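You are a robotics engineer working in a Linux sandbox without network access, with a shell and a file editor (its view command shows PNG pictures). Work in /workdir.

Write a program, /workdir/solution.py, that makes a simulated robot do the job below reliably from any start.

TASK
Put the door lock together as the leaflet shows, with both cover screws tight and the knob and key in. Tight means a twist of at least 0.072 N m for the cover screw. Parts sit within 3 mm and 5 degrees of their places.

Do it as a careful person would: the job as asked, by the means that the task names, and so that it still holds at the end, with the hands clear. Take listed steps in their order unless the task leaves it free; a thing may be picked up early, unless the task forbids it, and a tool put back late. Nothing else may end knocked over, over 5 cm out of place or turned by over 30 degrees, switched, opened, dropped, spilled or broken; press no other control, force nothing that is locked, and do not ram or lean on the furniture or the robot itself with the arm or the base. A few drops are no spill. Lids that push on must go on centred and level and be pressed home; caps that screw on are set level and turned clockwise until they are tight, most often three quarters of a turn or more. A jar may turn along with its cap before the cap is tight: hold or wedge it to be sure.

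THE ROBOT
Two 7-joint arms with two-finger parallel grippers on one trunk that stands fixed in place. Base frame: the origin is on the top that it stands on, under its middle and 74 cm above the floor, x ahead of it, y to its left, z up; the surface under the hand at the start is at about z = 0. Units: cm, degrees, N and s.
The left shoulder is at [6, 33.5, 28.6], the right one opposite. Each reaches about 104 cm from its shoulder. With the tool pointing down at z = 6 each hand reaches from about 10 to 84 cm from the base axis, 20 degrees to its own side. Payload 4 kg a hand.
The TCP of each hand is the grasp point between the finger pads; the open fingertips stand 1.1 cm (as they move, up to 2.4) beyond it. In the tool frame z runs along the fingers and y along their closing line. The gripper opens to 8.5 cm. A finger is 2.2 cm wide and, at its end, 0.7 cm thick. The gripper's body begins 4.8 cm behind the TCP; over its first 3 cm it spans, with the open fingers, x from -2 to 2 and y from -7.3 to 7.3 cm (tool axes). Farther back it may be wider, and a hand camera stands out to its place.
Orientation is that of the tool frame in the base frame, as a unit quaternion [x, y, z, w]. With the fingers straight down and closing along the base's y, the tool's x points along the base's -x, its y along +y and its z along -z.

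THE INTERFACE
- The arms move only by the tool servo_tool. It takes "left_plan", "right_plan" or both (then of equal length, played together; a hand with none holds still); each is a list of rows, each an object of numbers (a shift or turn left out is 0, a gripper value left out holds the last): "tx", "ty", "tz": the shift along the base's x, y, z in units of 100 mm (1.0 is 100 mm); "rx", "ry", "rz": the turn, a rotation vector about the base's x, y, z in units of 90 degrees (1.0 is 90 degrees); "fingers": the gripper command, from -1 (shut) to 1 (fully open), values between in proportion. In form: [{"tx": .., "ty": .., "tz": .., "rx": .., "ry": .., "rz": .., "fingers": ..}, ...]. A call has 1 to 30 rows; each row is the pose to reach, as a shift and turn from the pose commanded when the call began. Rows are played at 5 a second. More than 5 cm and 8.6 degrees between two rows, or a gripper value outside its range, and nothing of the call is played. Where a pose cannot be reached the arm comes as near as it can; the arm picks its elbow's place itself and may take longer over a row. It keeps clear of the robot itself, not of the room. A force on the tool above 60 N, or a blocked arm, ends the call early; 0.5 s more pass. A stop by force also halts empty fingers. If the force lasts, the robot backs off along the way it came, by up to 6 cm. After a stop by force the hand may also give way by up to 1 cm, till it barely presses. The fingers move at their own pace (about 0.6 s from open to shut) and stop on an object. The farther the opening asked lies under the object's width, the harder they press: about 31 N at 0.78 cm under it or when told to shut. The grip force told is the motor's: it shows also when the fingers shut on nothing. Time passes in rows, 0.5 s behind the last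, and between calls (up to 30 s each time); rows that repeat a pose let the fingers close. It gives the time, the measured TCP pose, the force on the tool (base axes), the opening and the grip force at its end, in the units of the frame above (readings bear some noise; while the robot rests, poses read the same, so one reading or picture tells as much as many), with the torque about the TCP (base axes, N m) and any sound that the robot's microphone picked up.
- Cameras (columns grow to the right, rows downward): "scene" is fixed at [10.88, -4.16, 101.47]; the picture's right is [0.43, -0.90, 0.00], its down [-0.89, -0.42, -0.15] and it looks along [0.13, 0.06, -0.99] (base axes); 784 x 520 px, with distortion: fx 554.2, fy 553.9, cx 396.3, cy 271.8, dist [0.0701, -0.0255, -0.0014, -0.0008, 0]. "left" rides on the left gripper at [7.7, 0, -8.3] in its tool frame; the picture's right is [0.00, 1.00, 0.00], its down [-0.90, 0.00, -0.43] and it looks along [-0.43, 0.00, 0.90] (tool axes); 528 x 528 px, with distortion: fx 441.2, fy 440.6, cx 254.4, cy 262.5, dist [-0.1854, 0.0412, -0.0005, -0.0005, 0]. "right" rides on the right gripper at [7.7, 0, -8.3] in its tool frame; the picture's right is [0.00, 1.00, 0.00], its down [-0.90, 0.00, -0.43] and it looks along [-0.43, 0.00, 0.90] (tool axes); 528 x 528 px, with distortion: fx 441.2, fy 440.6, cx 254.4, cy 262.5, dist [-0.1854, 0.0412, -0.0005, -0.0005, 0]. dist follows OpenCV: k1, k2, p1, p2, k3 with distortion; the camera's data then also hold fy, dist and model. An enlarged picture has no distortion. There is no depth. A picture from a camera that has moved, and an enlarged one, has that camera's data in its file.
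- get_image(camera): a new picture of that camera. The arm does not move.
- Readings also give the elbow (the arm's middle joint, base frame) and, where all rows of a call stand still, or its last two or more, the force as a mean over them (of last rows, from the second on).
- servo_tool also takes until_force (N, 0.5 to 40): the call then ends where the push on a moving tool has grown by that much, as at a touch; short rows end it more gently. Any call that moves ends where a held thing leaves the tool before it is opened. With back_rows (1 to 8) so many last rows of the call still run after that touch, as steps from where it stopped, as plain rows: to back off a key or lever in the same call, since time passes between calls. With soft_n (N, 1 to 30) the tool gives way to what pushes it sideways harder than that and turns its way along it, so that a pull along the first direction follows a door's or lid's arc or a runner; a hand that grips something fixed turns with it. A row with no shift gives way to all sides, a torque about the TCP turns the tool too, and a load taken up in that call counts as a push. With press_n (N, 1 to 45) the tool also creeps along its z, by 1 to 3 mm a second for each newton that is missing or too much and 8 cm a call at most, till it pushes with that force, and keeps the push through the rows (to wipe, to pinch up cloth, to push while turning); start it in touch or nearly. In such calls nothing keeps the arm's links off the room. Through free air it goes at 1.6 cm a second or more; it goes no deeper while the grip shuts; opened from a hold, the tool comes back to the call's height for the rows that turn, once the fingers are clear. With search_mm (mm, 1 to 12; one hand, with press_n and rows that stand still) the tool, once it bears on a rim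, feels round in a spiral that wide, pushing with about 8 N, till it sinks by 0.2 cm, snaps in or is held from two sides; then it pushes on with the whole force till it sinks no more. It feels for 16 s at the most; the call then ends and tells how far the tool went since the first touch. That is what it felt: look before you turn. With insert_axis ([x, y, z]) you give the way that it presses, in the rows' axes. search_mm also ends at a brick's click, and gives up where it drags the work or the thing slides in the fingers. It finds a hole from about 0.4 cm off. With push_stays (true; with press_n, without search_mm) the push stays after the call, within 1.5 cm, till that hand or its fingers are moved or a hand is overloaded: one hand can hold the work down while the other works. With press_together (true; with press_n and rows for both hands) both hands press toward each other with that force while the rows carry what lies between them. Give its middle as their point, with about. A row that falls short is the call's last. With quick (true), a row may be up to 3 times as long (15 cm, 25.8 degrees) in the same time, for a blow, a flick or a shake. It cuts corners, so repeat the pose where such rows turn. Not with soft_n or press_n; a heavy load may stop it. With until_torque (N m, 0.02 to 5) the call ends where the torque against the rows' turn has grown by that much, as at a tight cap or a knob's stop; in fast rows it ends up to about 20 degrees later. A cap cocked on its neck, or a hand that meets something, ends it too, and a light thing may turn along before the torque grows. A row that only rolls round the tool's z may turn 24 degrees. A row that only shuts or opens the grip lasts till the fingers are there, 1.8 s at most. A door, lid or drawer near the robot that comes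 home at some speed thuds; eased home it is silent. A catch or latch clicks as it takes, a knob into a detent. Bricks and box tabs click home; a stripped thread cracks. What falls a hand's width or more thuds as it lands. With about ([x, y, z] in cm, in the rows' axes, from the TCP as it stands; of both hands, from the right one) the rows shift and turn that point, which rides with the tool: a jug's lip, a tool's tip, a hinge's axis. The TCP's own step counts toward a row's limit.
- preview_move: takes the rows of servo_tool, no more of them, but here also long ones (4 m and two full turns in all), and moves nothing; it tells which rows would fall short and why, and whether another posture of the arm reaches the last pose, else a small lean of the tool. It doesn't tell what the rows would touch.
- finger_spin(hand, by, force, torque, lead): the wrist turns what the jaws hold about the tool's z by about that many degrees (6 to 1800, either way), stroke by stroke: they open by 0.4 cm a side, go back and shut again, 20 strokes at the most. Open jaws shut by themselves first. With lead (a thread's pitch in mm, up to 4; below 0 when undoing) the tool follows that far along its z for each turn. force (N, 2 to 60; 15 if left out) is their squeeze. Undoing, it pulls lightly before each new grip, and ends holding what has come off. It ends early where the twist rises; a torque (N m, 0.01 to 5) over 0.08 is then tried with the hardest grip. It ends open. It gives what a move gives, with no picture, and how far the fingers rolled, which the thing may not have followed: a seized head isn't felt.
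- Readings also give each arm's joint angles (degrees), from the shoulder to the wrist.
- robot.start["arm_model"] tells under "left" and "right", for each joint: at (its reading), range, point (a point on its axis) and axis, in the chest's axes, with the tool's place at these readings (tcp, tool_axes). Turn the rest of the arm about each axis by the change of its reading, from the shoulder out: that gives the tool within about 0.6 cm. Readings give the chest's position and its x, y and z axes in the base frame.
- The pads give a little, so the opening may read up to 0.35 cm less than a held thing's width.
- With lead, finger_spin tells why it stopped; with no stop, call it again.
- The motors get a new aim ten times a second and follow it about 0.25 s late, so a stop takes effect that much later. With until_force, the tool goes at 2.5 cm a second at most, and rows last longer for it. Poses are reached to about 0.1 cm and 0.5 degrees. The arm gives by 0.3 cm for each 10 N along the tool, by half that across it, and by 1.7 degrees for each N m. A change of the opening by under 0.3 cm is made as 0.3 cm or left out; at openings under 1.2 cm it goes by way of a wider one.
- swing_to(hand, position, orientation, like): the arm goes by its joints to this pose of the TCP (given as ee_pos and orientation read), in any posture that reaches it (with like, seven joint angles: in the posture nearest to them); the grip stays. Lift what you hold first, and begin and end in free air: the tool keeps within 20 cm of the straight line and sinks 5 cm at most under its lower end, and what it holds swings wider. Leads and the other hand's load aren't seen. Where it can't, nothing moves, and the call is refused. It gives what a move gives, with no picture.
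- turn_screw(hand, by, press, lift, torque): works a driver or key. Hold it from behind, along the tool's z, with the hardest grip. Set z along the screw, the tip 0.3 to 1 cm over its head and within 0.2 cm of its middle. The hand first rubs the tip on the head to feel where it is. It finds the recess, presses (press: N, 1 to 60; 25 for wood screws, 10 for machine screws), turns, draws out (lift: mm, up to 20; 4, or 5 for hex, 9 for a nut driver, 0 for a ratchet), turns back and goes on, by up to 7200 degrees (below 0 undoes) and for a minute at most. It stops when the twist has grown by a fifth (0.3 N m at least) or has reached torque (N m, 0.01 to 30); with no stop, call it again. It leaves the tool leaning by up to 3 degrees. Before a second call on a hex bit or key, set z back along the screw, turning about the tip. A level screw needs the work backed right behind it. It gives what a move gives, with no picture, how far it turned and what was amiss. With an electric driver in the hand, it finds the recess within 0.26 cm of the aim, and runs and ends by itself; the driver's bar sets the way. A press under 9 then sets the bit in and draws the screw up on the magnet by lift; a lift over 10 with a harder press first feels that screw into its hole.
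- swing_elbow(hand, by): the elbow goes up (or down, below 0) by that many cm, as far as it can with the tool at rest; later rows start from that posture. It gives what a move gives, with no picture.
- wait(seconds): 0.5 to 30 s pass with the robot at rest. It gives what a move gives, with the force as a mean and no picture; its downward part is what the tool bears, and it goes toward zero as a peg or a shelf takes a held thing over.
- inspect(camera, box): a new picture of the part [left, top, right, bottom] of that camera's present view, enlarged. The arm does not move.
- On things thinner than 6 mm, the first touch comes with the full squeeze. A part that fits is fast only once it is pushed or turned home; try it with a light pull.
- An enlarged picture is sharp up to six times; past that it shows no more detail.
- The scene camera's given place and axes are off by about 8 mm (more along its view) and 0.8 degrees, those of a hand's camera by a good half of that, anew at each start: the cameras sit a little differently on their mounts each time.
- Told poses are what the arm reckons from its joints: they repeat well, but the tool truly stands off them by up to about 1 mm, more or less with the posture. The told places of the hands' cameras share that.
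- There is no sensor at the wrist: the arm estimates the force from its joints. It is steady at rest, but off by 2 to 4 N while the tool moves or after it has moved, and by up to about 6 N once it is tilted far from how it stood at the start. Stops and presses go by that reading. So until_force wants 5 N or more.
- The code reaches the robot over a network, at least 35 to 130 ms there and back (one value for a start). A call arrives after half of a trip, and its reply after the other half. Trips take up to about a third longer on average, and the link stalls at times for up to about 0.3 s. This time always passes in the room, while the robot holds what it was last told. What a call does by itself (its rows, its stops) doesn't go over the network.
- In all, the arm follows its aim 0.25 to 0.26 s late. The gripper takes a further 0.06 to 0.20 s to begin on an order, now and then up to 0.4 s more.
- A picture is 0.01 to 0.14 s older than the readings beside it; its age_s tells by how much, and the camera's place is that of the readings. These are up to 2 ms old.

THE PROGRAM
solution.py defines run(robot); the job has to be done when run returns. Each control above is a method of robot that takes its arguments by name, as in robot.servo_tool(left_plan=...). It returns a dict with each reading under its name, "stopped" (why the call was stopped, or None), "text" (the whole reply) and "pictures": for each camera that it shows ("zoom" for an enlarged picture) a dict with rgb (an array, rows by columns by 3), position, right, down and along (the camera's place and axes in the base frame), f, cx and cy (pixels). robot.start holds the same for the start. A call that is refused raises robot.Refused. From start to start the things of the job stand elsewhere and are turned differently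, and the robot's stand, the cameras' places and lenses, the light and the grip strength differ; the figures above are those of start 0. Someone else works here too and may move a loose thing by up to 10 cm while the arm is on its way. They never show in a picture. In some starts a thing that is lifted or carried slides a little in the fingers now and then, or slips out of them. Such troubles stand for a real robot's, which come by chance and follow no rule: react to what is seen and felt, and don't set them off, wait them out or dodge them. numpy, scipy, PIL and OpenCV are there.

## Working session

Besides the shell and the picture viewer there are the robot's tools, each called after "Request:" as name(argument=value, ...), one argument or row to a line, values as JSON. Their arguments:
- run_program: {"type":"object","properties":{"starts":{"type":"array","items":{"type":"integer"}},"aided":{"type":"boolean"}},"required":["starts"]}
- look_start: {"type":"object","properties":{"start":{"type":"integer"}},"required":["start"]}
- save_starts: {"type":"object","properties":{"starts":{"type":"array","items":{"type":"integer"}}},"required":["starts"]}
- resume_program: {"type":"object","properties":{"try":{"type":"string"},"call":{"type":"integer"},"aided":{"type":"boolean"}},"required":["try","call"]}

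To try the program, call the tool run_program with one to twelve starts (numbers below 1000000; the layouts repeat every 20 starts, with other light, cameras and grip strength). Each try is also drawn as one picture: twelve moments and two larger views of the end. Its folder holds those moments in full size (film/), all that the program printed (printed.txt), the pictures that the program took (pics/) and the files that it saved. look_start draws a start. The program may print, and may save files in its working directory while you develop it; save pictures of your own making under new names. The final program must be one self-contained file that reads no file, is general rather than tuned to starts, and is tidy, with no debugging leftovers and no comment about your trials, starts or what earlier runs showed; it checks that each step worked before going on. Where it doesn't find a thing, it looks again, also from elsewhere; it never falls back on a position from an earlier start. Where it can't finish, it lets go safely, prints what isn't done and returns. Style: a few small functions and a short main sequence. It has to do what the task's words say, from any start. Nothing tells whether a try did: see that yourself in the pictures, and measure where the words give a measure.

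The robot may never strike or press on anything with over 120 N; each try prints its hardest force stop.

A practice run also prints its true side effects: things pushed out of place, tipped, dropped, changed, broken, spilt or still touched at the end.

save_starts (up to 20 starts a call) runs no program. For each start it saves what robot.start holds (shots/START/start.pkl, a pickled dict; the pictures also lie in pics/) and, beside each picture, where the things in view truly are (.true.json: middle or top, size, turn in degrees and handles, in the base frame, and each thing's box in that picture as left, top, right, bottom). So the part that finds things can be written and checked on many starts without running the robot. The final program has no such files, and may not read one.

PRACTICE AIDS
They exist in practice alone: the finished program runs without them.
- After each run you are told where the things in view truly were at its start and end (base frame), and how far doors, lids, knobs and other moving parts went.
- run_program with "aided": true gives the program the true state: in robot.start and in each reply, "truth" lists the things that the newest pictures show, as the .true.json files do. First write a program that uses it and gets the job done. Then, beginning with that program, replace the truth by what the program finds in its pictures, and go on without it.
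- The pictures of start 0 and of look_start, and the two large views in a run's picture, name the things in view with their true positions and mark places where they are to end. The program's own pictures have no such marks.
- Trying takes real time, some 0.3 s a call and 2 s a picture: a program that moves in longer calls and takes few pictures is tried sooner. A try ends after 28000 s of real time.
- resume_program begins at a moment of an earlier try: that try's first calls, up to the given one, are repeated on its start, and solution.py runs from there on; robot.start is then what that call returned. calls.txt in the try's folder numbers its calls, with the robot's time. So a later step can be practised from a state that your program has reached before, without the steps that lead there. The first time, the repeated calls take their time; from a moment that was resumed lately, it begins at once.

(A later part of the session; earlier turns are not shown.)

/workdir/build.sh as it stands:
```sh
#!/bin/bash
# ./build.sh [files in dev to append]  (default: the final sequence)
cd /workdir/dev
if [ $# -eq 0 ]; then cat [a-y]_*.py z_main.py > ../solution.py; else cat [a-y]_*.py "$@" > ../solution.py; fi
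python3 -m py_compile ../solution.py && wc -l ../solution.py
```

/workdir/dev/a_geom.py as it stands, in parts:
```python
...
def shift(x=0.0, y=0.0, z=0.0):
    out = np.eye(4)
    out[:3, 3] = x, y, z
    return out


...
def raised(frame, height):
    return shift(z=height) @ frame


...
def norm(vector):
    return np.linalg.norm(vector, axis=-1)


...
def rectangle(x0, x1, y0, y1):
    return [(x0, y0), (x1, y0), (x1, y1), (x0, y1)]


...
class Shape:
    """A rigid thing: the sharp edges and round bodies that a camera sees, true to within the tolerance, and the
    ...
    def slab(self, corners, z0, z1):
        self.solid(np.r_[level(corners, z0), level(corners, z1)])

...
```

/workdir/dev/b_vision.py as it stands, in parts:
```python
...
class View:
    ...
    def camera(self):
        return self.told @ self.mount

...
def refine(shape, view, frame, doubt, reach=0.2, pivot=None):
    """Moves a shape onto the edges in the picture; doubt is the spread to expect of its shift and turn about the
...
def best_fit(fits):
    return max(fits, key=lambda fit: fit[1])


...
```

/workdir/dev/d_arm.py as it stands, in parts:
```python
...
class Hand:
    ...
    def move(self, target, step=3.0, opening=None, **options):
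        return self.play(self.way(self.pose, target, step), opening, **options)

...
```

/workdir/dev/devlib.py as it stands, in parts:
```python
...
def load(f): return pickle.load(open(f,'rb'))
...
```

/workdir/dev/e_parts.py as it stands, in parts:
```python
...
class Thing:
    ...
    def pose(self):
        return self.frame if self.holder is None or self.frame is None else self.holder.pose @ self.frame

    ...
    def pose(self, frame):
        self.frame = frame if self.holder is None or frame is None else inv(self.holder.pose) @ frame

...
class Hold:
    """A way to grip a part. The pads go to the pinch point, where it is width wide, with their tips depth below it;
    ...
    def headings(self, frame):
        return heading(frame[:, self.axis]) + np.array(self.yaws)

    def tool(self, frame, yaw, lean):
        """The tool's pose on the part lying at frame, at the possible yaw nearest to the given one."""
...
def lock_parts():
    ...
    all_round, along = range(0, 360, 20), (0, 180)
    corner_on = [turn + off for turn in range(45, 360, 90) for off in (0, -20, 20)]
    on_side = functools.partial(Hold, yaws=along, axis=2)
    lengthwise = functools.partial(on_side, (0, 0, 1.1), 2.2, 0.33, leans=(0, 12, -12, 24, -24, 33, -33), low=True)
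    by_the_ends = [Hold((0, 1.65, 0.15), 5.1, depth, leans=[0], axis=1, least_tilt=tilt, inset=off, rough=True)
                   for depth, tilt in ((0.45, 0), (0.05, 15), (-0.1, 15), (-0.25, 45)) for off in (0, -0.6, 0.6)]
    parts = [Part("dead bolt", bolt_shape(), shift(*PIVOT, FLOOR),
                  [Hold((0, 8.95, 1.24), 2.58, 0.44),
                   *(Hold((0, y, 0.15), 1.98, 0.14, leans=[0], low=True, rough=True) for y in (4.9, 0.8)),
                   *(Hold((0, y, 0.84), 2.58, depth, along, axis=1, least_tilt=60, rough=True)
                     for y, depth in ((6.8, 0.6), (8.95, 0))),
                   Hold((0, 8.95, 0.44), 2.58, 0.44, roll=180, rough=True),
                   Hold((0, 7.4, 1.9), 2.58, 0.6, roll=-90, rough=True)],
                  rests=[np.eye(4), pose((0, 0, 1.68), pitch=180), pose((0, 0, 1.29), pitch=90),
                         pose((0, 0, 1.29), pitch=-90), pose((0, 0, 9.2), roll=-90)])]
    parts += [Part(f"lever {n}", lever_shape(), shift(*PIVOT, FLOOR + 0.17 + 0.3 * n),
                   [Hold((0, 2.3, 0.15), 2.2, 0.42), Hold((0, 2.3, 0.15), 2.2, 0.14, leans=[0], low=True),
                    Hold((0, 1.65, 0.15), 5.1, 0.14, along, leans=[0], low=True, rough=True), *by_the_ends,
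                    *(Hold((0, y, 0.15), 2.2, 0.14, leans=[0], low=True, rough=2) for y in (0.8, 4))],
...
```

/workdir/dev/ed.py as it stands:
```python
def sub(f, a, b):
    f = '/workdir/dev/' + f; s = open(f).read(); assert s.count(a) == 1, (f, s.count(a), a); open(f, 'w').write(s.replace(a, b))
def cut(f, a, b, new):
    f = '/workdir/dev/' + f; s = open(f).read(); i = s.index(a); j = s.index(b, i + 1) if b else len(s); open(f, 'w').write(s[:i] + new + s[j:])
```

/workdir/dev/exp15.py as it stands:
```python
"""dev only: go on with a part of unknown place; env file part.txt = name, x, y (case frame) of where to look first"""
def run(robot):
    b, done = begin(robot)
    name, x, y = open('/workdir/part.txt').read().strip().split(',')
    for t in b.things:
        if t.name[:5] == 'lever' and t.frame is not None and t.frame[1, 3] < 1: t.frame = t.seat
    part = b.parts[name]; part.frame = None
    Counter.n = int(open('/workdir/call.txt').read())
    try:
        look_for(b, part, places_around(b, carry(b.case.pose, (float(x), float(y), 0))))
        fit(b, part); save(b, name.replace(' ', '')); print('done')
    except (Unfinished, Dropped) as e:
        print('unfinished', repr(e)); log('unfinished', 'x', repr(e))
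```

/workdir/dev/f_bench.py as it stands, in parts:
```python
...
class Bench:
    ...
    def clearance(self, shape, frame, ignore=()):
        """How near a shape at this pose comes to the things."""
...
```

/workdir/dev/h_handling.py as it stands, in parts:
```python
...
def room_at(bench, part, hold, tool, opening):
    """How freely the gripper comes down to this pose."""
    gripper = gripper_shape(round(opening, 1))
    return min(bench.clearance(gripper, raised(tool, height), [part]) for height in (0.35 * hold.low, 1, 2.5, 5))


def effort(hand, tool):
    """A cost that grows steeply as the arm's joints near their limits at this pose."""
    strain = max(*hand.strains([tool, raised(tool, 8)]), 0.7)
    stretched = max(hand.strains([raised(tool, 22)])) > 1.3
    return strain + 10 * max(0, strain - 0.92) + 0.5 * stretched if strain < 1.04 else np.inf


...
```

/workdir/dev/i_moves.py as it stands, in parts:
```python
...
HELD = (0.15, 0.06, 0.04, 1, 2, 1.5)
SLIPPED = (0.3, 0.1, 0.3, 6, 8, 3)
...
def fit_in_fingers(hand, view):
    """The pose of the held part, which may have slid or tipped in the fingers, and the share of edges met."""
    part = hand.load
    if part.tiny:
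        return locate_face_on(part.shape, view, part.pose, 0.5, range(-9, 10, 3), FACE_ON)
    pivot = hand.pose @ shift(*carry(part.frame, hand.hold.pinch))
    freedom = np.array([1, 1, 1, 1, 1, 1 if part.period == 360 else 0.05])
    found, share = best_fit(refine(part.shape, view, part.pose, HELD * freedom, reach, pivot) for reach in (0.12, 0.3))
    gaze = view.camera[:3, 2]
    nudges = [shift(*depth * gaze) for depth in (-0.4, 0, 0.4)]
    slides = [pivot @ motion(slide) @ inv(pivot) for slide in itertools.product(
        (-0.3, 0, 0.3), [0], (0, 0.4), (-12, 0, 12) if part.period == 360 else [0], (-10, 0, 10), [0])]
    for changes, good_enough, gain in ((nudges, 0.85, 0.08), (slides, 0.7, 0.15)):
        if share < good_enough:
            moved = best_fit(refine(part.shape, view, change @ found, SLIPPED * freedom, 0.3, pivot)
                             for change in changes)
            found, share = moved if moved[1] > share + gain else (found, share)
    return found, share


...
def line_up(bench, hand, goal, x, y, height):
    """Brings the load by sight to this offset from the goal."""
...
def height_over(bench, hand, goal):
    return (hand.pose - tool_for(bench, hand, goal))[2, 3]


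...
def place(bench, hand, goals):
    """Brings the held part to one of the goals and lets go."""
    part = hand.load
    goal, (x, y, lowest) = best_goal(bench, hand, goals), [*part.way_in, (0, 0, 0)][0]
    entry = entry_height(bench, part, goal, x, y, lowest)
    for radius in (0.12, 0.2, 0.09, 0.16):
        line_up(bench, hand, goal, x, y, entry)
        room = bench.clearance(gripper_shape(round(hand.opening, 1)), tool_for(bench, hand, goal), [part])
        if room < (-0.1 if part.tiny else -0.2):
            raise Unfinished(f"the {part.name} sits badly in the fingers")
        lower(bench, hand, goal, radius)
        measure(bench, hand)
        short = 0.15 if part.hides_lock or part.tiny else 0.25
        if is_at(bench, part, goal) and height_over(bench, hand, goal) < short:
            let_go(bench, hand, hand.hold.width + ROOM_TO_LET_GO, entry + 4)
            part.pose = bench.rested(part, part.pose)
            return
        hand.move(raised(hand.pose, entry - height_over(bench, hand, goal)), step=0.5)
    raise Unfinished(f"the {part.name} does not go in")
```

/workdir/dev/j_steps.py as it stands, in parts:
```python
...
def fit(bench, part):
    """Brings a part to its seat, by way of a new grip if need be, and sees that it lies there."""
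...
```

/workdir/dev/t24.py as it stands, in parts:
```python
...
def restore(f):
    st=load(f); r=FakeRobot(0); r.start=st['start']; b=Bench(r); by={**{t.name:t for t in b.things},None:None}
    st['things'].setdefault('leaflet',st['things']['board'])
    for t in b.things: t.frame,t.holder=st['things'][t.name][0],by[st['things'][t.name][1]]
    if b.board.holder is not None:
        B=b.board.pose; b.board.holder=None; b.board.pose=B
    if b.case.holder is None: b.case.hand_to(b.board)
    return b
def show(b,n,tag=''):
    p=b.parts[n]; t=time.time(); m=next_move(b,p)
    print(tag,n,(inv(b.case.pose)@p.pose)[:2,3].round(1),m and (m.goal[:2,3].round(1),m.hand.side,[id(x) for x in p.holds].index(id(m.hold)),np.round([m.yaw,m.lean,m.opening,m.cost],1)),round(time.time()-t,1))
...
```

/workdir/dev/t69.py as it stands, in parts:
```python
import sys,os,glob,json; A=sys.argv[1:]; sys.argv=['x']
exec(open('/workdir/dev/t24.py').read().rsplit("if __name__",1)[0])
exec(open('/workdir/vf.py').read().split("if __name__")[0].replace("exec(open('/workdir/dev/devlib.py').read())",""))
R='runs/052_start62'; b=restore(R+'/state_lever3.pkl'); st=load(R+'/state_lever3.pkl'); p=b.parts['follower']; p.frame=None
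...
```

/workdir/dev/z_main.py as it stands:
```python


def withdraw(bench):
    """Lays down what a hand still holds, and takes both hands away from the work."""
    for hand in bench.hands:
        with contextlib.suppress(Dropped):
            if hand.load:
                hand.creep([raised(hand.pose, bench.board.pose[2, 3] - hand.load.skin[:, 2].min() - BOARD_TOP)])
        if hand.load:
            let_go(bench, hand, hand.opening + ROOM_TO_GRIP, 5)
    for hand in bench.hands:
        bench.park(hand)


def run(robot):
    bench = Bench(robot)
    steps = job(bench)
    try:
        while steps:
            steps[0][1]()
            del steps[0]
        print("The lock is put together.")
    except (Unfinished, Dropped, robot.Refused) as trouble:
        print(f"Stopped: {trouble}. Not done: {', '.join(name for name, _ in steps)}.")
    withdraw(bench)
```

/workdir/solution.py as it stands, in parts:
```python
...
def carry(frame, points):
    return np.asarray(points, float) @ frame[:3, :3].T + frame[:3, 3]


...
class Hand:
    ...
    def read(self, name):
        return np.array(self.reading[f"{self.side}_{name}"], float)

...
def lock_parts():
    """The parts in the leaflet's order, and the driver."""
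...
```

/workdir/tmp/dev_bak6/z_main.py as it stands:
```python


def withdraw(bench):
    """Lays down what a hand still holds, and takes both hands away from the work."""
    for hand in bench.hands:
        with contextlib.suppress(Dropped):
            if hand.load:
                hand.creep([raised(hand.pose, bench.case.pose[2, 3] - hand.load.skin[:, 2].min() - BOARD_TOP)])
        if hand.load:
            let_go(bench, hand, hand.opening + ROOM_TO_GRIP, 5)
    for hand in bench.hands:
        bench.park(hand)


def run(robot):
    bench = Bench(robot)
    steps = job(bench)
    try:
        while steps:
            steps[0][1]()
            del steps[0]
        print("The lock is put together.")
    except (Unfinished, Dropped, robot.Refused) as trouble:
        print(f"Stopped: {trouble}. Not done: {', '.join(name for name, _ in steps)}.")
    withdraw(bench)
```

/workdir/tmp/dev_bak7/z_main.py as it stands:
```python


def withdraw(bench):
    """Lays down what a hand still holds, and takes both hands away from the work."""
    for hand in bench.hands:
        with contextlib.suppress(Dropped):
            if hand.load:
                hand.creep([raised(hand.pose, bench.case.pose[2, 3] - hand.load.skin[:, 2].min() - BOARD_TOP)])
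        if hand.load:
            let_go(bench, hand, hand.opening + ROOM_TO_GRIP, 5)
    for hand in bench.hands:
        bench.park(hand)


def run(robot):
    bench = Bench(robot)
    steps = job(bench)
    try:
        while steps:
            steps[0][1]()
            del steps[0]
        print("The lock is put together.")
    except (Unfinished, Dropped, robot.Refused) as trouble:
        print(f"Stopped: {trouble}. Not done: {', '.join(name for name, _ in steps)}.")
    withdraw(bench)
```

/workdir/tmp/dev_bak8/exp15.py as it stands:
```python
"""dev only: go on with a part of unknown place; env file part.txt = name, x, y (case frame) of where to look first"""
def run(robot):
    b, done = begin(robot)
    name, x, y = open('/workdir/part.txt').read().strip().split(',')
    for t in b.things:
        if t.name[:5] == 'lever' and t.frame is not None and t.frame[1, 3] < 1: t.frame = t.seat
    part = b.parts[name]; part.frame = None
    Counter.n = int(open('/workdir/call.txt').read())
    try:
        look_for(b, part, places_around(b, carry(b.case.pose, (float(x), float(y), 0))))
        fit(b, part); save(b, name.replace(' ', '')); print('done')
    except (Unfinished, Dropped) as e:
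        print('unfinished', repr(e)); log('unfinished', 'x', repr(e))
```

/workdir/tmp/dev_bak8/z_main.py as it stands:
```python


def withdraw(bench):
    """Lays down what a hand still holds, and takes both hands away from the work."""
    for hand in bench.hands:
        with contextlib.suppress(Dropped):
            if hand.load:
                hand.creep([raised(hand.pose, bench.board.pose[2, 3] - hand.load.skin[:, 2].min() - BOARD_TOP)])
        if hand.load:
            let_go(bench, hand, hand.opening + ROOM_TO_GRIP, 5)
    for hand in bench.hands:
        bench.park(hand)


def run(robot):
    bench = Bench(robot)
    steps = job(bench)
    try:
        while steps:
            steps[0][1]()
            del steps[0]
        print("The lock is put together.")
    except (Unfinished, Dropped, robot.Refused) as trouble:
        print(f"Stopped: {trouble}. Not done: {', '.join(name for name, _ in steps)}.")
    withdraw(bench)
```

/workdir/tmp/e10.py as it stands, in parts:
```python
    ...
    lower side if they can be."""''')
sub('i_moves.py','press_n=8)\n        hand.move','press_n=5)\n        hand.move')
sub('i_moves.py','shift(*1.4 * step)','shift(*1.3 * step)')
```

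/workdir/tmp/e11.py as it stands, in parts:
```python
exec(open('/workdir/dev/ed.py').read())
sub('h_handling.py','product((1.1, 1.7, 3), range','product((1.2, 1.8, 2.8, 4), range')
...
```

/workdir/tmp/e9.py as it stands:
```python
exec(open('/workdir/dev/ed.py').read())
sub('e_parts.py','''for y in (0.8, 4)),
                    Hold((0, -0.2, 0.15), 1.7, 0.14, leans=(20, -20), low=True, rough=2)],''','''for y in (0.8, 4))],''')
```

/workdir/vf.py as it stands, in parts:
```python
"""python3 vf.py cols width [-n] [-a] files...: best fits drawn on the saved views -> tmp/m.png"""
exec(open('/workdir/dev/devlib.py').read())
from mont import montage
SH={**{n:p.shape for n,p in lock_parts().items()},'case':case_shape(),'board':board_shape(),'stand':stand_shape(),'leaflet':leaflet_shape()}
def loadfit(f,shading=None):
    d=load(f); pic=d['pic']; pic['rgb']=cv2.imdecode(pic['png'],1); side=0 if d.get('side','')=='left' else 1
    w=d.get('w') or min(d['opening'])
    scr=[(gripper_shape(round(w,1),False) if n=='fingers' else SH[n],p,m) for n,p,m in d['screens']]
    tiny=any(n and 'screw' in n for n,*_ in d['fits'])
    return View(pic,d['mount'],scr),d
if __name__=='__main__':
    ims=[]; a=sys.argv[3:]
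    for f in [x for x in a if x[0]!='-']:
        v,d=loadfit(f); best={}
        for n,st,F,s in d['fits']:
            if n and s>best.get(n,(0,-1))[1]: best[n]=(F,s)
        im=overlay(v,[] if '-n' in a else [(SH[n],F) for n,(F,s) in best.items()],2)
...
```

```bash
cd /workdir; ./build.sh >/dev/null; cat > dev/t71.py <<'EOF'
import sys,glob,pickle; A=sys.argv[1:]; sys.argv=['x']
exec(open('/workdir/solution.py').read())
P=lock_parts()
for f in sorted(sum((glob.glob(f'runs/{r}_*/fits/*_me0.pkl') for r in A),[])):
    d=pickle.load(open(f,'rb')); F=[x for x in d['fits'] if x[0] in P and not P[x[0]].tiny]
    if len(F)<5: continue
    p=P[F[0][0]]; base=max(F[:2],key=lambda x:x[3]); N=F[2:5]; g=np.array(d['pic']['along'])
    if max(x[3] for x in N)<=base[3]+0.08: continue
    dep=lambda x: float(carry(x[2]-F[0][1],p.shape.middle)@g)
    print(f.split('/')[1][1:3],f.split('/')[1][9:],f.split('/')[-1][:3],p.name[:6],'%.2f@%.2f |'%(base[3],dep(base)),' '.join('%.2f@%.2f'%(x[3],dep(x)) for x in N))
EOF
python3 dev/t71.py 048 050 052 | grep -v "50 72" | cut -c1-100
```

```text
48 40 238 cover 0.36@-0.01 | 0.36@-0.29 0.38@-0.04 0.65@0.12
48 41 219 latch 0.72@0.02 | 0.79@-0.15 0.80@-0.10 0.77@0.09
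48 41 271 cover 0.35@0.03 | 0.36@-0.11 0.36@0.13 0.52@0.53
48 41 274 cover 0.48@0.03 | 0.35@-0.45 0.48@0.04 0.86@0.48
48 42 236 cover 0.20@-0.03 | 0.17@-0.38 0.28@0.06 0.73@0.54
48 42 459 key 0.66@0.01 | 0.69@-0.23 0.65@0.03 0.76@0.22
48 43 238 cover 0.43@-0.07 | 0.41@-0.38 0.56@-0.13 0.84@-0.00
48 43 528 key 0.82@0.02 | 0.80@-0.15 0.90@0.08 0.80@0.63
48 44 369 cover 0.77@0.06 | 0.92@0.12 0.93@0.12 0.93@0.12
48 44 378 cover 0.60@-0.03 | 0.86@-0.26 0.85@-0.26 0.88@-0.25
48 44 776 driver 0.56@-0.00 | 0.55@-0.19 0.57@0.08 0.75@0.36
48 44 778 driver 0.76@0.05 | 0.72@0.01 0.93@0.19 0.93@0.19
48 44 829 key 0.79@-0.01 | 0.92@-0.20 0.93@0.03 0.92@0.22
48 47 444 driver 0.73@0.05 | 0.74@0.06 0.74@0.08 0.95@0.31
48 47 476 knob 0.76@-0.01 | 0.82@-0.34 0.85@-0.31 0.70@0.02
48 47 481 knob 0.64@0.06 | 0.63@0.09 0.74@0.20 0.75@0.20
48 48 236 cover 0.71@-0.04 | 0.61@-0.26 0.83@-0.01 0.84@-0.01
50 66 222 latch 0.72@0.01 | 0.67@-0.29 0.83@0.04 0.84@0.05
50 66 231 latch 0.56@-0.01 | 0.80@-0.01 0.78@-0.03 0.77@0.31
50 66 259 latch 0.73@0.03 | 0.82@-0.04 0.82@-0.04 0.82@-0.04
50 69 224 latch 0.61@-0.03 | 0.66@-0.35 0.83@-0.17 0.62@0.11
50 69 247 latch 0.33@0.02 | 0.45@-0.25 0.36@0.18 0.47@0.21
50 69 259 latch 0.70@-0.01 | 0.62@-0.16 0.84@-0.02 0.60@0.10
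50 69 279 cover 0.46@-0.00 | 0.50@-0.51 0.70@0.10 0.90@0.18
50 69 288 cover 0.58@-0.04 | 0.60@-0.27 0.81@-0.20 0.80@-0.11
50 71 191 follow 0.37@0.00 | 0.32@-0.35 0.58@0.01 0.87@-0.01
50 71 219 latch 0.72@0.08 | 0.80@-0.12 0.69@0.07 0.67@0.32
50 71 265 cover 0.37@-0.05 | 0.33@-0.32 0.46@-0.11 0.85@0.14
50 71 507 knob 0.81@0.00 | 0.90@-0.37 0.86@-0.13 0.83@0.01
50 71 512 knob 0.66@0.01 | 0.79@0.33 0.81@0.36 0.88@0.40
50 71 523 knob 0.85@-0.06 | 0.94@-0.34 0.92@-0.32 0.82@-0.09
50 71 528 knob 0.76@0.05 | 0.77@0.10 0.80@0.26 0.91@0.35
50 71 539 knob 0.82@-0.04 | 0.91@-0.40 0.95@-0.36 0.84@0.05
50 73 227 latch 0.60@-0.03 | 0.69@-0.29 0.62@-0.06 0.57@0.19
50 73 267 cover 0.46@-0.04 | 0.49@-0.19 0.46@-0.11 0.88@0.16
50 73 521 key 0.70@-0.00 | 0.83@-0.20 0.82@-0.01 0.83@0.19
50 74 296 cover 0.41@0.01 | 0.52@-0.15 0.53@-0.05 0.88@-0.02
50 74 505 knob 0.85@-0.04 | 0.93@-0.42 0.93@-0.42 0.88@-0.05
50 74 510 knob 0.69@0.00 | 0.61@-0.10 0.77@0.32 0.80@0.34
50 75 094 dead b 0.69@-0.14 | 0.84@-0.13 0.83@-0.12 0.69@-0.08
50 75 262 cover 0.48@0.05 | 0.51@-0.01 0.88@0.15 0.88@0.15
52 61 438 key 0.77@-0.01 | 0.89@-0.23 0.88@0.04 0.87@0.28
52 61 471 key 0.68@0.01 | 0.83@-0.17 0.83@0.20 0.77@0.35
52 61 498 key 0.73@0.00 | 0.85@-0.33 0.85@0.02 0.88@0.33
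52 62 142 lever  0.75@-0.01 | 0.75@-0.01 0.86@0.01 0.89@0.13
52 62 276 knob 0.62@0.01 | 0.61@-0.14 0.80@0.17 0.73@0.27
52 65 298 cover 0.30@-0.02 | 0.46@-0.23 0.48@-0.16 0.54@0.12
52 76 264 cover 0.42@-0.02 | 0.39@-0.48 0.67@0.03 0.92@0.13
52 76 273 cover 0.49@-0.02 | 0.88@-0.24 0.89@-0.24 0.54@0.12
52 76 415 knob 0.77@-0.09 | 0.91@-0.43 0.85@-0.27 0.77@-0.12
52 76 420 knob 0.59@-0.00 | 0.70@0.13 0.82@0.32 0.82@0.32
52 77 255 cover 0.39@0.02 | 0.43@-0.28 0.88@0.01 0.88@0.03
52 78 229 latch 0.67@-0.02 | 0.77@-0.12 0.70@-0.03 0.62@0.17
52 79 258 cover 0.47@-0.03 | 0.58@-0.36 0.63@-0.04 0.89@0.12
52 79 453 key 0.82@0.00 | 0.76@-0.07 0.83@0.04 0.92@0.10
```

```bash
cd /workdir; cp -r dev tmp/dev_bak9; cat > tmp/e.py <<'EOF'
exec(open('/workdir/dev/ed.py').read())
sub('i_moves.py','''    """The pose of the held part, which may have slid or tipped in the fingers, and the share of edges met."""
    part = hand.load
    if part.tiny:''','''    """The pose of the held part, which may have slid or tipped in the fingers, and the share of edges met."""
    def worth(fit):
        return fit[1] - min(0.1, 0.3 * norm(carry(fit[0] - part.pose, part.shape.skin)).max())

    part = hand.load
    if part.tiny:''')
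sub('i_moves.py','''    found, share = best_fit(refine(part.shape, view, part.pose, HELD * freedom, reach, pivot) for reach in (0.12, 0.3))
''','''    best = best_fit(refine(part.shape, view, part.pose, HELD * freedom, reach, pivot) for reach in (0.12, 0.3))
''')
sub('i_moves.py','''    for changes, good_enough, gain in ((nudges, 0.85, 0.08), (slides, 0.7, 0.15)):
        if share < good_enough:
            moved = best_fit(refine(part.shape, view, change @ found, SLIPPED * freedom, 0.3, pivot)
                             for change in changes)
            found, share = moved if moved[1] > share + gain else (found, share)
    return found, share
''','''    for changes, good_enough, gain in ((nudges, 0.85, 0.05), (slides, 0.7, 0.08)):
        if best[1] < good_enough:
            moved = max((refine(part.shape, view, change @ best[0], SLIPPED * freedom, 0.3, pivot)
                         for change in changes), key=worth)
            best = moved if worth(moved) > worth(best) + gain else best
    return best
''')
sub('i_moves.py','''    """Brings the held part to one of the goals and lets go."""
    part = hand.load
''','''    """Brings the held part to one of the goals and lets go. A key that is almost home is not drawn out for the next
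    try, since its bit may catch under the cover."""
    part, almost_home = hand.load, False
''')
sub('i_moves.py','''        line_up(bench, hand, goal, x, y, entry)
        room =''','''        if not almost_home:
            line_up(bench, hand, goal, x, y, entry)
        room =''')
sub('i_moves.py','''        hand.move(raised(hand.pose, entry - height_over(bench, hand, goal)), step=0.5)
''','''        almost_home = part.name == "key" and height_over(bench, hand, goal) < 0.6
        hand.move(raised(hand.pose, 0.3 if almost_home else entry - height_over(bench, hand, goal)), step=0.5)
''')
EOF
python3 tmp/e.py; ./build.sh; sed -n 135,191p dev/c_shapes.py; cat dev/t24.py | cut -c1-200
```

```text
1962 ../solution.py
    shape = Shape(0.1)
    shape.post(0, 0, 0.3, 0, 4.9, rims=[0])
    shape.post(0, 0, 0.46, 2.5, 2.8, rims=[2.5, 2.8])
    bow = [(x, 0, z) for x, z in circle(0, 6.05, 1.05)]
    for start, end in itertools.pairwise(bow + bow[:1]):
        shape.tube(start, end, 0.21)
        shape.solid(np.r_[np.add(start, 0.18 * np.eye(3)), np.subtract(end, 0.18 * np.eye(3))])
    return shape


def driver_shape():
    """The electric driver, with the tip of its bit at the origin."""
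    shape = Shape(0.2)
    corners = rectangle(-1.42, 1.42, -1.42, 1.42)
    for corner, following in itertools.pairwise(corners + corners[:1]):
        shape.tube((*corner, 11.85), (*corner, 21.32), 0.68)
        for z in (11.85, 21.32):
            shape.tube((*corner, z), (*following, z), 0.68)
    waist = rectangle(-2.07, 2.07, -1.42, 1.42) + rectangle(-1.42, 1.42, -2.07, 2.07)
    shape.solid(np.r_[level(corners, 11.25), level(waist, 11.85), level(waist, 21.32), level(corners, 21.98)])
    shape.loop(rectangle(-0.52, 0.52, -0.125, 0.125), 22)
    shape.loop(rectangle(-0.125, 0.125, -0.52, 0.52), 22)
    shape.post(0, 0, 1.4, 8.6, 11.2)
    shape.loop(rectangle(-3.05, 2.1, -0.39, 0.39), 9.8)
    shape.slab(rectangle(-3.05, 2.1, -0.39, 0.39), 9.8, 10.6)
    shape.post(0, 0, 0.3, 0.6, 8.6, rims=[0.6])
    shape.slab(circle(0, 0, 0.1, 4), 0, 0.6)
    return shape


def board_shape():
    """The table and the board around the case, with its chocks, rests and holders and the spare screwdriver."""
    shape = Shape(1.5)
    blocks = [(-13.5, 18.5, -42, 42, 0), (-6.75, -5.55, -4, 4, 1), (5.55, 6.75, -4, 4, 1), (-3, 3, -8.75, -7.55, 1),
              (-0.7, 1.1, 7.55, 8.75, 1), (11.5, 15.5, -6.5, -2.5, 3.5), (11.85, 15.06, 2.5, 5.5, 2.7),
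              (9.5, 16.5, -30.25, -19.75, 7), (3.9, 6.1, -19.1, -16.9, 1.26), (3.9, 6.1, -14.6, -12.4, 1.26),
              (-10.1, -1.9, -15.6, -14.4, 1.2), (-10.1, -1.9, -24.6, -23.4, 1.2), (6.1, 6.9, 18.6, 19.4, 0.7),
              (-11.5, 0, -36.7, -33.3, 3.2), (0, 10.2, -35.4, -34.6, 1.6), (-40, 40, -60, 60, -1)]
    blocks += [(x - 0.6, x + 0.6, 29.9, 35.5, 0.8) for x in (-8, -1.8, 4.4)]
    for *sides, top in blocks:
        shape.slab(rectangle(*sides), -3, top)
    return shape


def leaflet_shape():
    """The room that the leaflet on its stand may take up behind the board."""
    shape = Shape(1.5)
    shape.solid(np.r_[level(rectangle(20.45, 40, -23, 23), -1), level(rectangle(38.5, 40, -23, 23), 26)])
    return shape


def stand_shape():
    """The robot's camera post and the feet of its arms."""
    shape = Shape(1.5)
    for x, y in ((0, 0), (6, 33.5), (6, -33.5)):
        shape.slab(circle(x, y, 5.5, 10), 0, 30)
    return shape
exec(open('/workdir/dev/t10.py').read().split("if __name__")[0])
def restore(f):
    st=load(f); r=FakeRobot(0); r.start=st['start']; b=Bench(r); by={**{t.name:t for t in b.things},None:None}
    st['things'].setdefault('leaflet',st['things']['board'])
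    for t in b.things: t.frame,t.holder=st['things'][t.name][0],by[st['things'][t.name][1]]
    if b.board.holder is not None:
        B=b.board.pose; b.board.holder=None; b.board.pose=B
    if b.case.holder is None: b.case.hand_to(b.board)
    return b
def show(b,n,tag=''):
    p=b.parts[n]; t=time.time(); m=next_move(b,p)
    print(tag,n,(inv(b.case.pose)@p.pose)[:2,3].round(1),m and (m.goal[:2,3].round(1),m.hand.side,[id(x) for x in p.holds].index(id(m.hold)),np.round([m.yaw,m.lean,m.opening,m.cost],1)),round(time.tim
if __name__=='__main__':
    b=restore('runs/030_start2/state_cover.pkl'); show(b,'screw 1'); show(b,'screw 2')
    b=restore('runs/030_start5/state_screw1.pkl'); show(b,'screw 2')
    b=restore('runs/030_start7/state_follower.pkl'); show(b,'latch')
    b=restore('runs/030_start4/state_findingtheparts.pkl'); show(b,'dead bolt'); b.parts['dead bolt'].frame=pose((-16.58,6.75,-1.05),125); show(b,'dead bolt')
    for n in list(b.parts)[1:]: show(b,n); b.parts[n].frame=b.parts[n].seat
```

Request:
run_program(
  starts=[80],
)

```text
start 80: the program ran to its end; ended at 649 s after 426 calls; force stops 0; side effects: none; picture: runs/053_start80/film.png
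truly, at the start (base frame, cm): dead bolt middle [18.0, 10.4, 1.5], turned 49.0 degrees; lock lever middle [26.0, 26.2, 2.0], turned -90.0 degrees; lock lever middle [32.2, 26.2, 2.0], turned -90.0 degrees; lock lever middle [38.4, 26.2, 2.0], turned -90.0 degrees; latch follower middle [42.3, 14.5, 2.2], turned -79.0 degrees; spring latch middle [47.5, 13.5, 1.9], turned -90.0 degrees; lock cover middle [28.0, -26.0, 2.9], turned -90.0 degrees; door knob middle [47.5, -11.0, 5.1], turned -90.0 degrees; door key middle [47.7, -2.5, 4.8], turned -90.0 degrees; cover screw middle [41.4, -15.6, 1.3], turned 35.0 degrees; cover screw middle [45.8, -21.2, 1.3], turned 51.0 degrees; electric cross screwdriver middle [46.9, -31.5, 16.9], turned -90.0 degrees; way bar (green end pushed in: it drives in; red: o middle [46.4, -31.5, 11.8], slid to 0.5 (shut -0.5, open 0.5); electric cross screwdriver shaft middle [47.0, -31.5, 6.5], turned to -0.0 degrees (shut 0.0, open 360.0); tool block middle [47.0, -31.5, 4.5], turned -90.0 degrees; lock leaflet middle [63.7, -6.5, 13.3], turned -90.0 degrees
truly, at the end (base frame, cm): dead bolt middle [31.7, -2.4, 2.3], turned -91.0 degrees; lock lever middle [31.6, -4.9, 2.6], turned -91.0 degrees; lock lever middle [31.6, -4.9, 2.3], turned -91.0 degrees; lock lever middle [31.6, -4.8, 2.0], turned -91.0 degrees; latch follower middle [36.4, -9.4, 2.3], turned -91.0 degrees; spring latch middle [36.5, -4.3, 2.3], turned -91.0 degrees; lock cover middle [34.0, -6.5, 4.0], turned -91.0 degrees; door knob middle [36.4, -9.3, 5.1], turned -91.0 degrees; door key middle [34.4, -4.8, 4.7], turned -91.0 degrees; cover screw middle [34.1, -2.0, 2.8], turned 9.0 degrees; cover screw middle [30.9, -12.3, 2.8], turned -80.0 degrees; orange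 gym shorts middle [49.5, -64.1, 4.1], its own corners (two of the hem, then the upper outer ends) [[53.2, -66.3, 0.6], [52.4, -58.1, 0.6], [52.0, -56.6, 3.2], [60.6, -65.2, 1.9]], the middle of its top edge [50.9, -57.1, 7.6], 17% lying open; washing tub middle [48.5, -62.5, 5.0], turned -90.0 degrees; cross screwdriver middle [34.0, -41.5, 2.5], turned 0.0 degrees; electric cross screwdriver middle [46.7, -31.4, 16.9], turned -90.0 degrees; way bar (green end pushed in: it drives in; red: o middle [46.3, -31.4, 11.8], slid to 0.5 (shut -0.5, open 0.5)
truly, parts that move: way bar (green end pushed in: it drives in; red: o slides from -5 (shut) to 5 (open) mm: 5 at the start, 5 to 5 on the way, 5 at the end; electric cross screwdriver shaft turns from 0 (shut) to 360 (open) degrees: -0 at the start, -4677.2 to 0.1 on the way, -4677.2 at the end
The lock is put together.
```

```bash
cd /workdir; grep -n "PLAN\|pick\|examine dead bolt.* 0\.[0-9][0-9]$" runs/052_start64/log.txt | cut -c1-150 | head -24; ls runs/052_start64/film; python3 - <<'EOF'
import cv2,glob
f=sorted(glob.glob('/workdir/runs/052_start64/film/*.png'))
im=cv2.imread(f[-1]); print(f[-1],im.shape)
EOF
```

```text
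1:[60] examine dead bolt l 0.75 (8: 0.75) 0.48 -11.63 10.32 1.15 | -6.6 -14.3 123.8 0.75
15:[86] PLAN dead bolt -11.63 10.32 1.15 | -6.6 -14.3 123.8 -> [-2.4  0. ] left hold 0 [214.4 -30.    4.2   1.3]
16:[93] examine dead bolt l 0.81 (4: 0.87) 0.87 -11.78 10.20 0.51 | -5.0 -10.2 124.2 0.87
18:[95] pick False w [4.16, 8.51]
19:[104] examine dead bolt r 0.36 (140: 0.71) 0.00 -40.13 -0.95 0.59 | 0.3 -149.9 1.2 0.71
39:[133] examine dead bolt r 0.58 (68: 0.67) 0.27 -5.16 -5.03 2.33 | -0.4 -94.7 0.6 0.67
52:[164] examine dead bolt l 0.87 (4: 0.90) 0.73 -19.10 8.91 -1.13 | 0.0 -0.0 118.9 0.90
54:[168] examine dead bolt l 0.88 (4: 0.88) 0.88 -19.07 8.91 -1.05 | -0.0 -0.0 119.1 0.80
55:[168] PLAN dead bolt -19.07 8.91 -1.05 | -0.0 -0.0 119.1 -> NONE
105:[257] examine dead bolt r 0.51 (68: 0.73) 0.54 20.28 -14.63 -0.53 | 1.8 92.8 1.8 0.73
120:[285] examine dead bolt r 0.65 (140: 0.72) 0.44 20.62 -14.66 0.46 | -178.0 -0.7 21.4 0.72
124:[289] examine dead bolt r 0.31 (170: 0.72) 0.10 5.03 -3.10 11.18 | -70.1 67.1 -71.6 0.72
155:[358] examine dead bolt r 0.43 (170: 0.72) 0.30 -19.07 8.95 -1.07 | -0.0 -0.0 118.8 0.72
164:[369] examine dead bolt r 0.84 (4: 0.84) 0.68 -19.05 8.80 -1.08 | 0.0 0.0 118.9 0.74
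165:[369] PLAN dead bolt -19.05 8.80 -1.08 | 0.0 0.0 118.9 -> NONE
183:[402] examine dead bolt r 0.81 (76: 0.89) 0.22 -18.98 8.78 -1.07 | 0.0 0.0 118.9 0.89
185:[406] examine dead bolt r 0.76 (4: 0.83) 0.83 -19.07 8.80 -1.08 | 0.0 0.0 118.9 0.75
186:[406] PLAN dead bolt -19.07 8.80 -1.08 | 0.0 0.0 118.9 -> NONE
188:[408] examine dead bolt r 0.72 (80: 0.82) 0.35 -19.07 8.80 -1.09 | 0.0 0.0 118.9 0.82
189:[409] examine dead bolt r 0.83 (4: 0.83) 0.69 -19.07 8.80 -1.09 | 0.0 0.0 118.9 0.82
190:[410] examine dead bolt r 0.55 (19: 0.84) 0.43 -19.07 8.81 -1.15 | -0.5 -1.3 118.9 0.84
191:[411] examine dead bolt r 0.44 (34: 0.86) 0.37 -19.07 8.80 -1.09 | 0.0 0.0 119.0 0.83
197:[418] examine dead bolt r 0.83 (4: 0.83) 0.83 -19.03 8.82 -1.10 | 0.0 -0.0 118.9 0.83
198:[418] PLAN dead bolt -19.03 8.82 -1.10 | 0.0 -0.0 118.9 -> NONE
00_0s.png
01_48s.png
02_93s.png
03_161s.png
04_243s.png
05_419s.png
06_577s.png
07_842s.png
08_985s.png
09_1215s.png
10_1420s.png
11_1704s.png
/workdir/runs/052_start64/film/11_1704s.png (400, 640, 3)
```

```bash
cd /workdir; python3 vf.py 3 500 runs/052_start64/fits/{093_ex0,164_ex0,168_ex0}.pkl; ls runs/052_start64/pics | grep -v zoom | grep png | awk -F_ '$1>=160 && $1<=170' ; python3 - <<'EOF'
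import cv2,glob,numpy as np
a=cv2.imread('/workdir/tmp/m.png')
f=[x for x in sorted(glob.glob('/workdir/runs/052_start64/pics/*.png')) if 'zoom' not in x and 160<=int(x.split('/')[-1].split('_')[0])<=168]
print(f)
ims=[cv2.resize(cv2.imread(x),(500,500)) for x in f[-2:]]+[cv2.resize(cv2.imread('/workdir/runs/052_start64/film/04_243s.png'),(500,500))]
while len(ims)<3: ims.append(ims[0]*0)
cv2.imwrite('/workdir/tmp/m.png',np.vstack([a[:500,:1500],np.hstack(ims)]))
EOF
```

```text
[]
```

View /workdir/tmp/m.png

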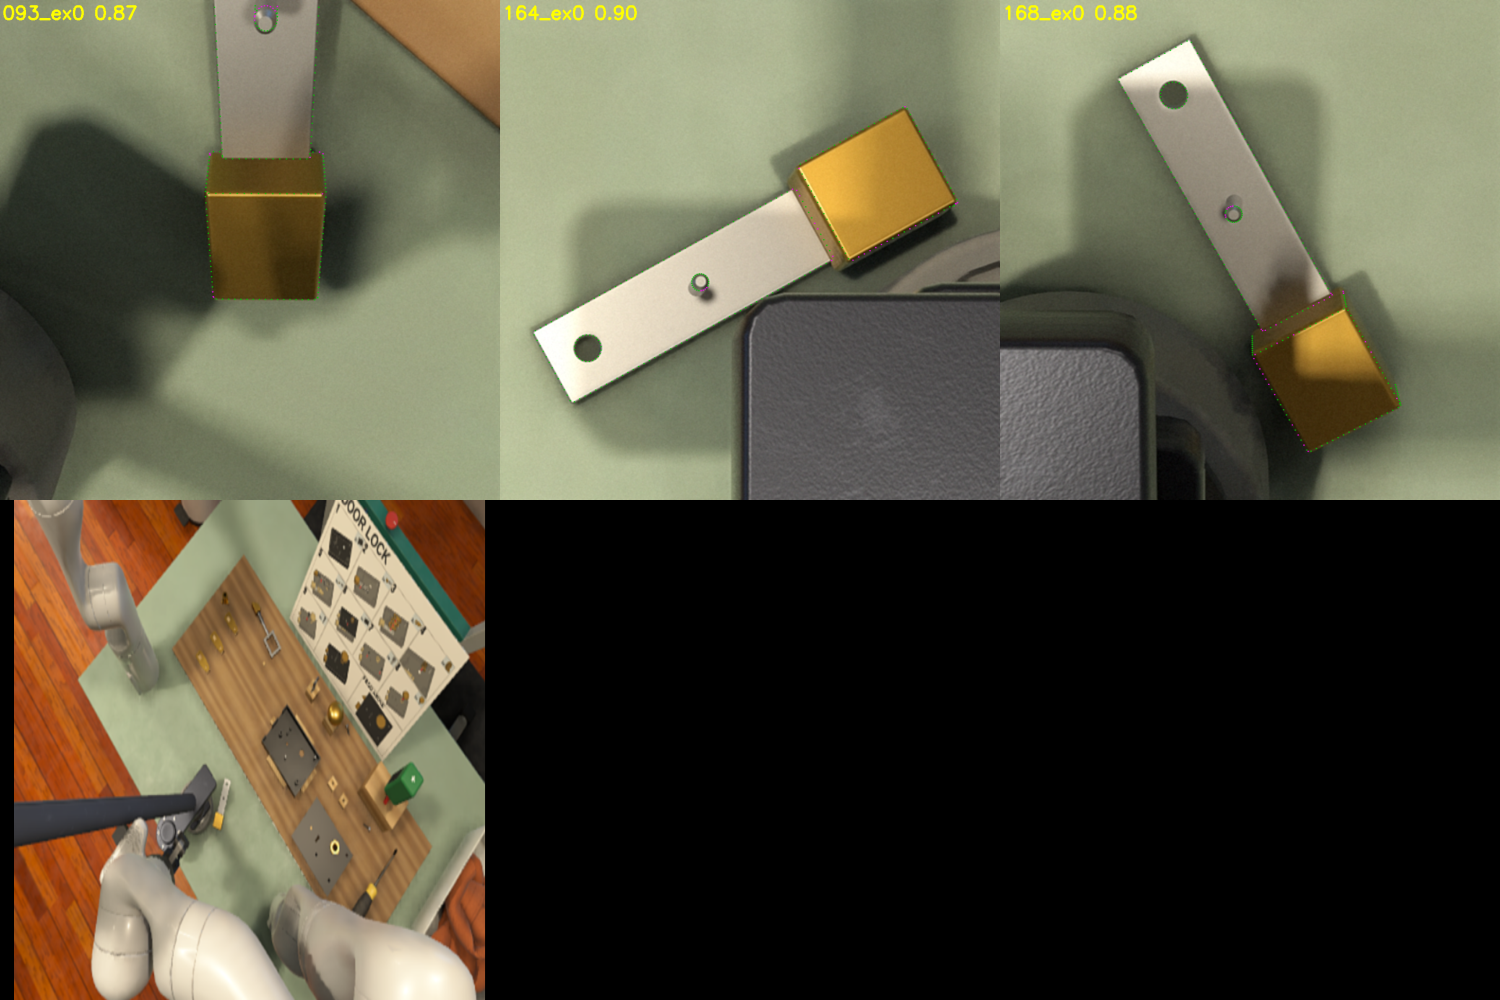

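```bash
cd /workdir; cat > tmp/q.py <<'EOF'
import sys; sys.argv=['x']
exec(open('/workdir/dev/t24.py').read().rsplit("if __name__",1)[0])
exec(open('/workdir/vf.py').read().split("if __name__")[0].replace("exec(open('/workdir/dev/devlib.py').read())",""))
def ray(n,u,v):
    w,d=loadfit(f'runs/052_start64/fits/{n}_ex0.pkl'); p=d['pic']; s=w.size[0]/500
    r=w.camera[:3,:3]@np.array([(u*s-p['cx'])/p['f'],(v*s-p['cy'])/p['f'],1]); return w.camera[:3,3],r/norm(r)
(a,r),(b,q)=ray(164,250,303),ray(168,135,347)
t=np.linalg.lstsq(np.c_[r,-q],b-a,rcond=None)[0]; print(a,b,a+t[0]*r,b+t[1]*q)
for n,u,v in ((168,60,293),(168,180,325),(168,250,400),(168,268,480),(164,400,275),(164,495,232)):
    a,r=ray(n,u,v); print((a+r*(1-a[2])/r[2]).round(1))
b=restore('runs/052_start64/state_findingtheparts.pkl'); p=b.parts['dead bolt']; p.pose=b.case.pose@pose((-19.07,8.9,-1.05),119)
print(p.pose[:3,3],p.middle)
for h in b.hands:
  for y in (0,0.8):
    H=Hold((0,y,0.15),1.98,0.14,low=True)
    for yaw in H.headings(p.pose):
        print(h.side,y,round(yaw),[(l,round(effort(h,H.tool(p.pose,yaw,l)),1),round(room_at(b,p,H,H.tool(p.pose,yaw,l),3.5),1)) for l in (-30,-20,-10,10,20,30) if room_at(b,p,H,H.tool(p.pose,yaw,l),3.5)>-1])
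EOF
python3 tmp/q.py | sed 's/np.float64//g'
```

```text
[10.84488678  1.47970498 43.01297546] [15.92279313 -4.3797957  35.47224769] [ 7.04035441 -2.38894168 10.58364415] [ 7.0519356  -2.37508696 10.58063268]
[5.  0.2 1. ]
[ 4.2 -2.7  1. ]
[ 2.3 -4.4  1. ]
[ 0.1 -4.9  1. ]
[ 2.3 -4.2  1. ]
[ 0.1 -5.2  1. ]
[ 9.97876831 -2.64056002 -0.03417563] [ 6.38449273 -4.62353961  0.80582437]
left 0 209 [(-30, (0.8), (0.4)), (-20, (0.8), (0.4)), (-10, (0.8), (0.2))]
left 0 389 [(20, (0.9), (-0.1)), (30, (2.1), (0.4))]
left 0.8 209 [(-30, (0.8), (0.4)), (-20, (0.8), (0.4)), (-10, (0.8), (-0.2))]
left 0.8 389 [(20, (0.9), (-0.6)), (30, (2.1), (0.1))]
right 0 209 [(-30, (0.7), (0.4)), (-20, (0.7), (0.4)), (-10, (0.8), (0.2))]
right 0 389 [(20, (2.0), (-0.1)), (30, inf, (0.4))]
right 0.8 209 [(-30, (0.7), (0.4)), (-20, (0.7), (0.4)), (-10, (0.8), (-0.2))]
right 0.8 389 [(20, (2.0), (-0.6)), (30, inf, (0.1))]
```

```bash
cd /workdir; cat > tmp/e.py <<'EOF'
exec(open('/workdir/dev/ed.py').read())
sub('c_shapes.py','''    """The robot's camera post and the feet of its arms."""
    shape = Shape(1.5)
''','''    """The robot's post, with the box on it, and the feet of its arms."""
    shape = Shape(1.5)
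    shape.slab(rectangle(0, 7.2, -2.6, 2.6), 6, 10.8)
''')
sub('e_parts.py','''for y in (4.9, 0.8)),
''','''for y in (4.9, 0.8)),
                   Hold((0, 0, 0.15), 1.98, 0.14, leans=(15, -15, 25, -25, 35, -35), low=True, rough=3),
''')
EOF
python3 tmp/e.py; ./build.sh; cat > tmp/q.py <<'EOF'
import sys; sys.argv=['x']
exec(open('/workdir/dev/t24.py').read().rsplit("if __name__",1)[0])
b=restore('runs/052_start64/state_findingtheparts.pkl'); p=b.parts['dead bolt']; p.pose=b.case.pose@pose((-19.07,8.9,-1.05),119)
show(b,'dead bolt'); P0=b.case.pose@pose((-11.78,10.2,-1.05),124)
for a in range(120,271,30):
    for d in (7,10):
        p.pose=shift(d*np.cos(np.radians(a)),d*np.sin(np.radians(a)),0)@P0
        c=b.clearance(p.shape,p.pose,[p,b.board])
        if c>0: show(b,'dead bolt',f'{a} {d} {c:.1f}')
EOF
python3 tmp/q.py; sed -n 160,172p runs/052_start64/calls.txt | cut -c1-100; grep -c . runs/052_start64/calls.txt
```

```text
1964 ../solution.py
 dead bolt [-19.1   8.9] (array([-3.1, 11.1]), 'right', 3, array([208.9, -35. ,   2.9,   4.1])) 8.4
120 7 0.1 dead bolt [-15.3  16.3] (array([-3.1, 11.1]), 'right', 2, array([213.9,   0. ,   2.6,   3.7])) 5.9
180 7 0.3 dead bolt [-18.8  10.2] (array([-3.1, 11.1]), 'right', 3, array([213.9, -35. ,   2.9,   4.1])) 7.4
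210 7 2.0 dead bolt [-17.8   6.7] (array([ 1. , 27.1]), 'left', 0, array([393.9, -30. ,   3.5,   3.2])) 4.0
210 10 2.0 dead bolt [-20.4   5.2] (array([-2.4,  0. ]), 'left', 0, array([393.9, -10. ,   4.2,   1.7])) 0.1
240 7 2.0 dead bolt [-15.3   4.1] (array([-2.4,  0. ]), 'left', 0, array([213.9,   0. ,   4.2,   1.1])) 0.1
240 10 2.0 dead bolt [-16.8   1.5] (array([-2.4,  0. ]), 'left', 0, array([213.9,   0. ,   4.2,   1.1])) 0.1
270 7 2.0 dead bolt [-11.8   3.2] (array([-2.4,  0. ]), 'left', 0, array([213.9,   0. ,   4.2,   1.1])) 0.1
270 10 2.0 dead bolt [-11.8   0.2] (array([-2.4,  0. ]), 'left', 0, array([213.9,   0. ,   4.2,   1.1])) 0.1
160 347.1 s servo_tool
161 347.2 s get_image
162 354.6 s inspect
163 363.5 s swing_to
164 363.6 s preview_move
165 365.8 s servo_tool
166 365.9 s inspect
167 393.5 s servo_tool
168 402.3 s swing_to
169 402.4 s preview_move
170 404.0 s servo_tool
171 410.0 s swing_to
172 410.1 s preview_move
588
```

```bash
cd /workdir; echo -n /workdir/runs/052_start64/state_findingtheparts.pkl > resume.txt; echo "dead bolt,-20,7" > part.txt; echo 166 > call.txt; ./build.sh debug.py exp15.py
```

```text
2054 ../solution.py
```

Request:
resume_program(
  try="052_start64",
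  call=166,
)

```text
start 64: the program ran to its end; ended at 560 s after 86 calls; force stops 0; side effects: none; picture: runs/054_start64/film.png
truly, at the start (base frame, cm): dead bolt middle [13.7, -3.7, 1.6], turned 35.0 degrees; lock lever middle [21.0, 21.2, 2.0], turned -90.0 degrees; lock lever middle [27.2, 21.2, 2.0], turned -90.0 degrees; lock lever middle [33.4, 21.2, 2.0], turned -90.0 degrees; latch follower middle [35.6, 26.6, 2.2], turned -135.0 degrees; spring latch middle [41.0, 13.0, 1.9], turned -99.0 degrees; lock cover middle [23.0, -31.0, 2.9], turned -90.0 degrees; door knob middle [42.5, -16.0, 5.1], turned -90.0 degrees; door key middle [42.7, -7.5, 4.8], turned -90.0 degrees; cover screw middle [35.7, -37.8, 1.3], turned 44.0 degrees; cover screw middle [45.4, -20.7, 1.3], turned -50.0 degrees; electric cross screwdriver middle [41.9, -36.5, 16.9], turned -90.0 degrees; way bar (green end pushed in: it drives in; red: o middle [41.4, -36.5, 11.8], slid to 0.5 (shut -0.5, open 0.5); lock leaflet middle [58.7, -11.5, 13.3], turned -90.0 degrees; tool block middle [42.0, -36.5, 4.5], turned -90.0 degrees; lock work board middle [31.5, -11.5, 2.3], turned -90.0 degrees
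truly, at the end (base frame, cm): dead bolt middle [26.5, -7.4, 2.3], turned -90.0 degrees; lock lever middle [21.0, 21.2, 2.0], turned -90.0 degrees; lock lever middle [27.2, 21.2, 2.0], turned -90.0 degrees; lock lever middle [33.4, 21.2, 2.0], turned -90.0 degrees; latch follower middle [35.6, 26.6, 2.2], turned -135.0 degrees; spring latch middle [41.0, 13.0, 1.9], turned -99.0 degrees; lock cover middle [23.0, -31.0, 2.9], turned -90.0 degrees; door knob middle [42.5, -16.0, 5.1], turned -90.0 degrees; door key middle [42.7, -7.5, 4.8], turned -90.0 degrees; cover screw middle [35.7, -37.8, 1.3], turned 44.0 degrees; cover screw middle [45.4, -20.7, 1.3], turned -50.0 degrees; lock case middle [29.0, -11.5, 2.5], turned -90.0 degrees; lock work board middle [31.5, -11.5, 2.3], turned -90.0 degrees; lock leaflet middle [58.7, -11.5, 13.3], turned -90.0 degrees; washing tub middle [43.5, -67.5, 5.0], turned -90.0 degrees; orange gym shorts middle [44.5, -69.1, 4.1], its own corners (two of the hem, then the upper outer ends) [[48.2, -71.3, 0.6], [47.4, -63.1, 0.6], [47.0, -61.6, 3.2], [55.6, -70.2, 1.9]], the middle of its top edge [45.9, -62.1, 7.6], 17% lying open
truly, parts that move: way bar (green end pushed in: it drives in; red: o slides from -5 (shut) to 5 (open) mm: 5 at the start, 5 to 5 on the way, 5 at the end
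done
```

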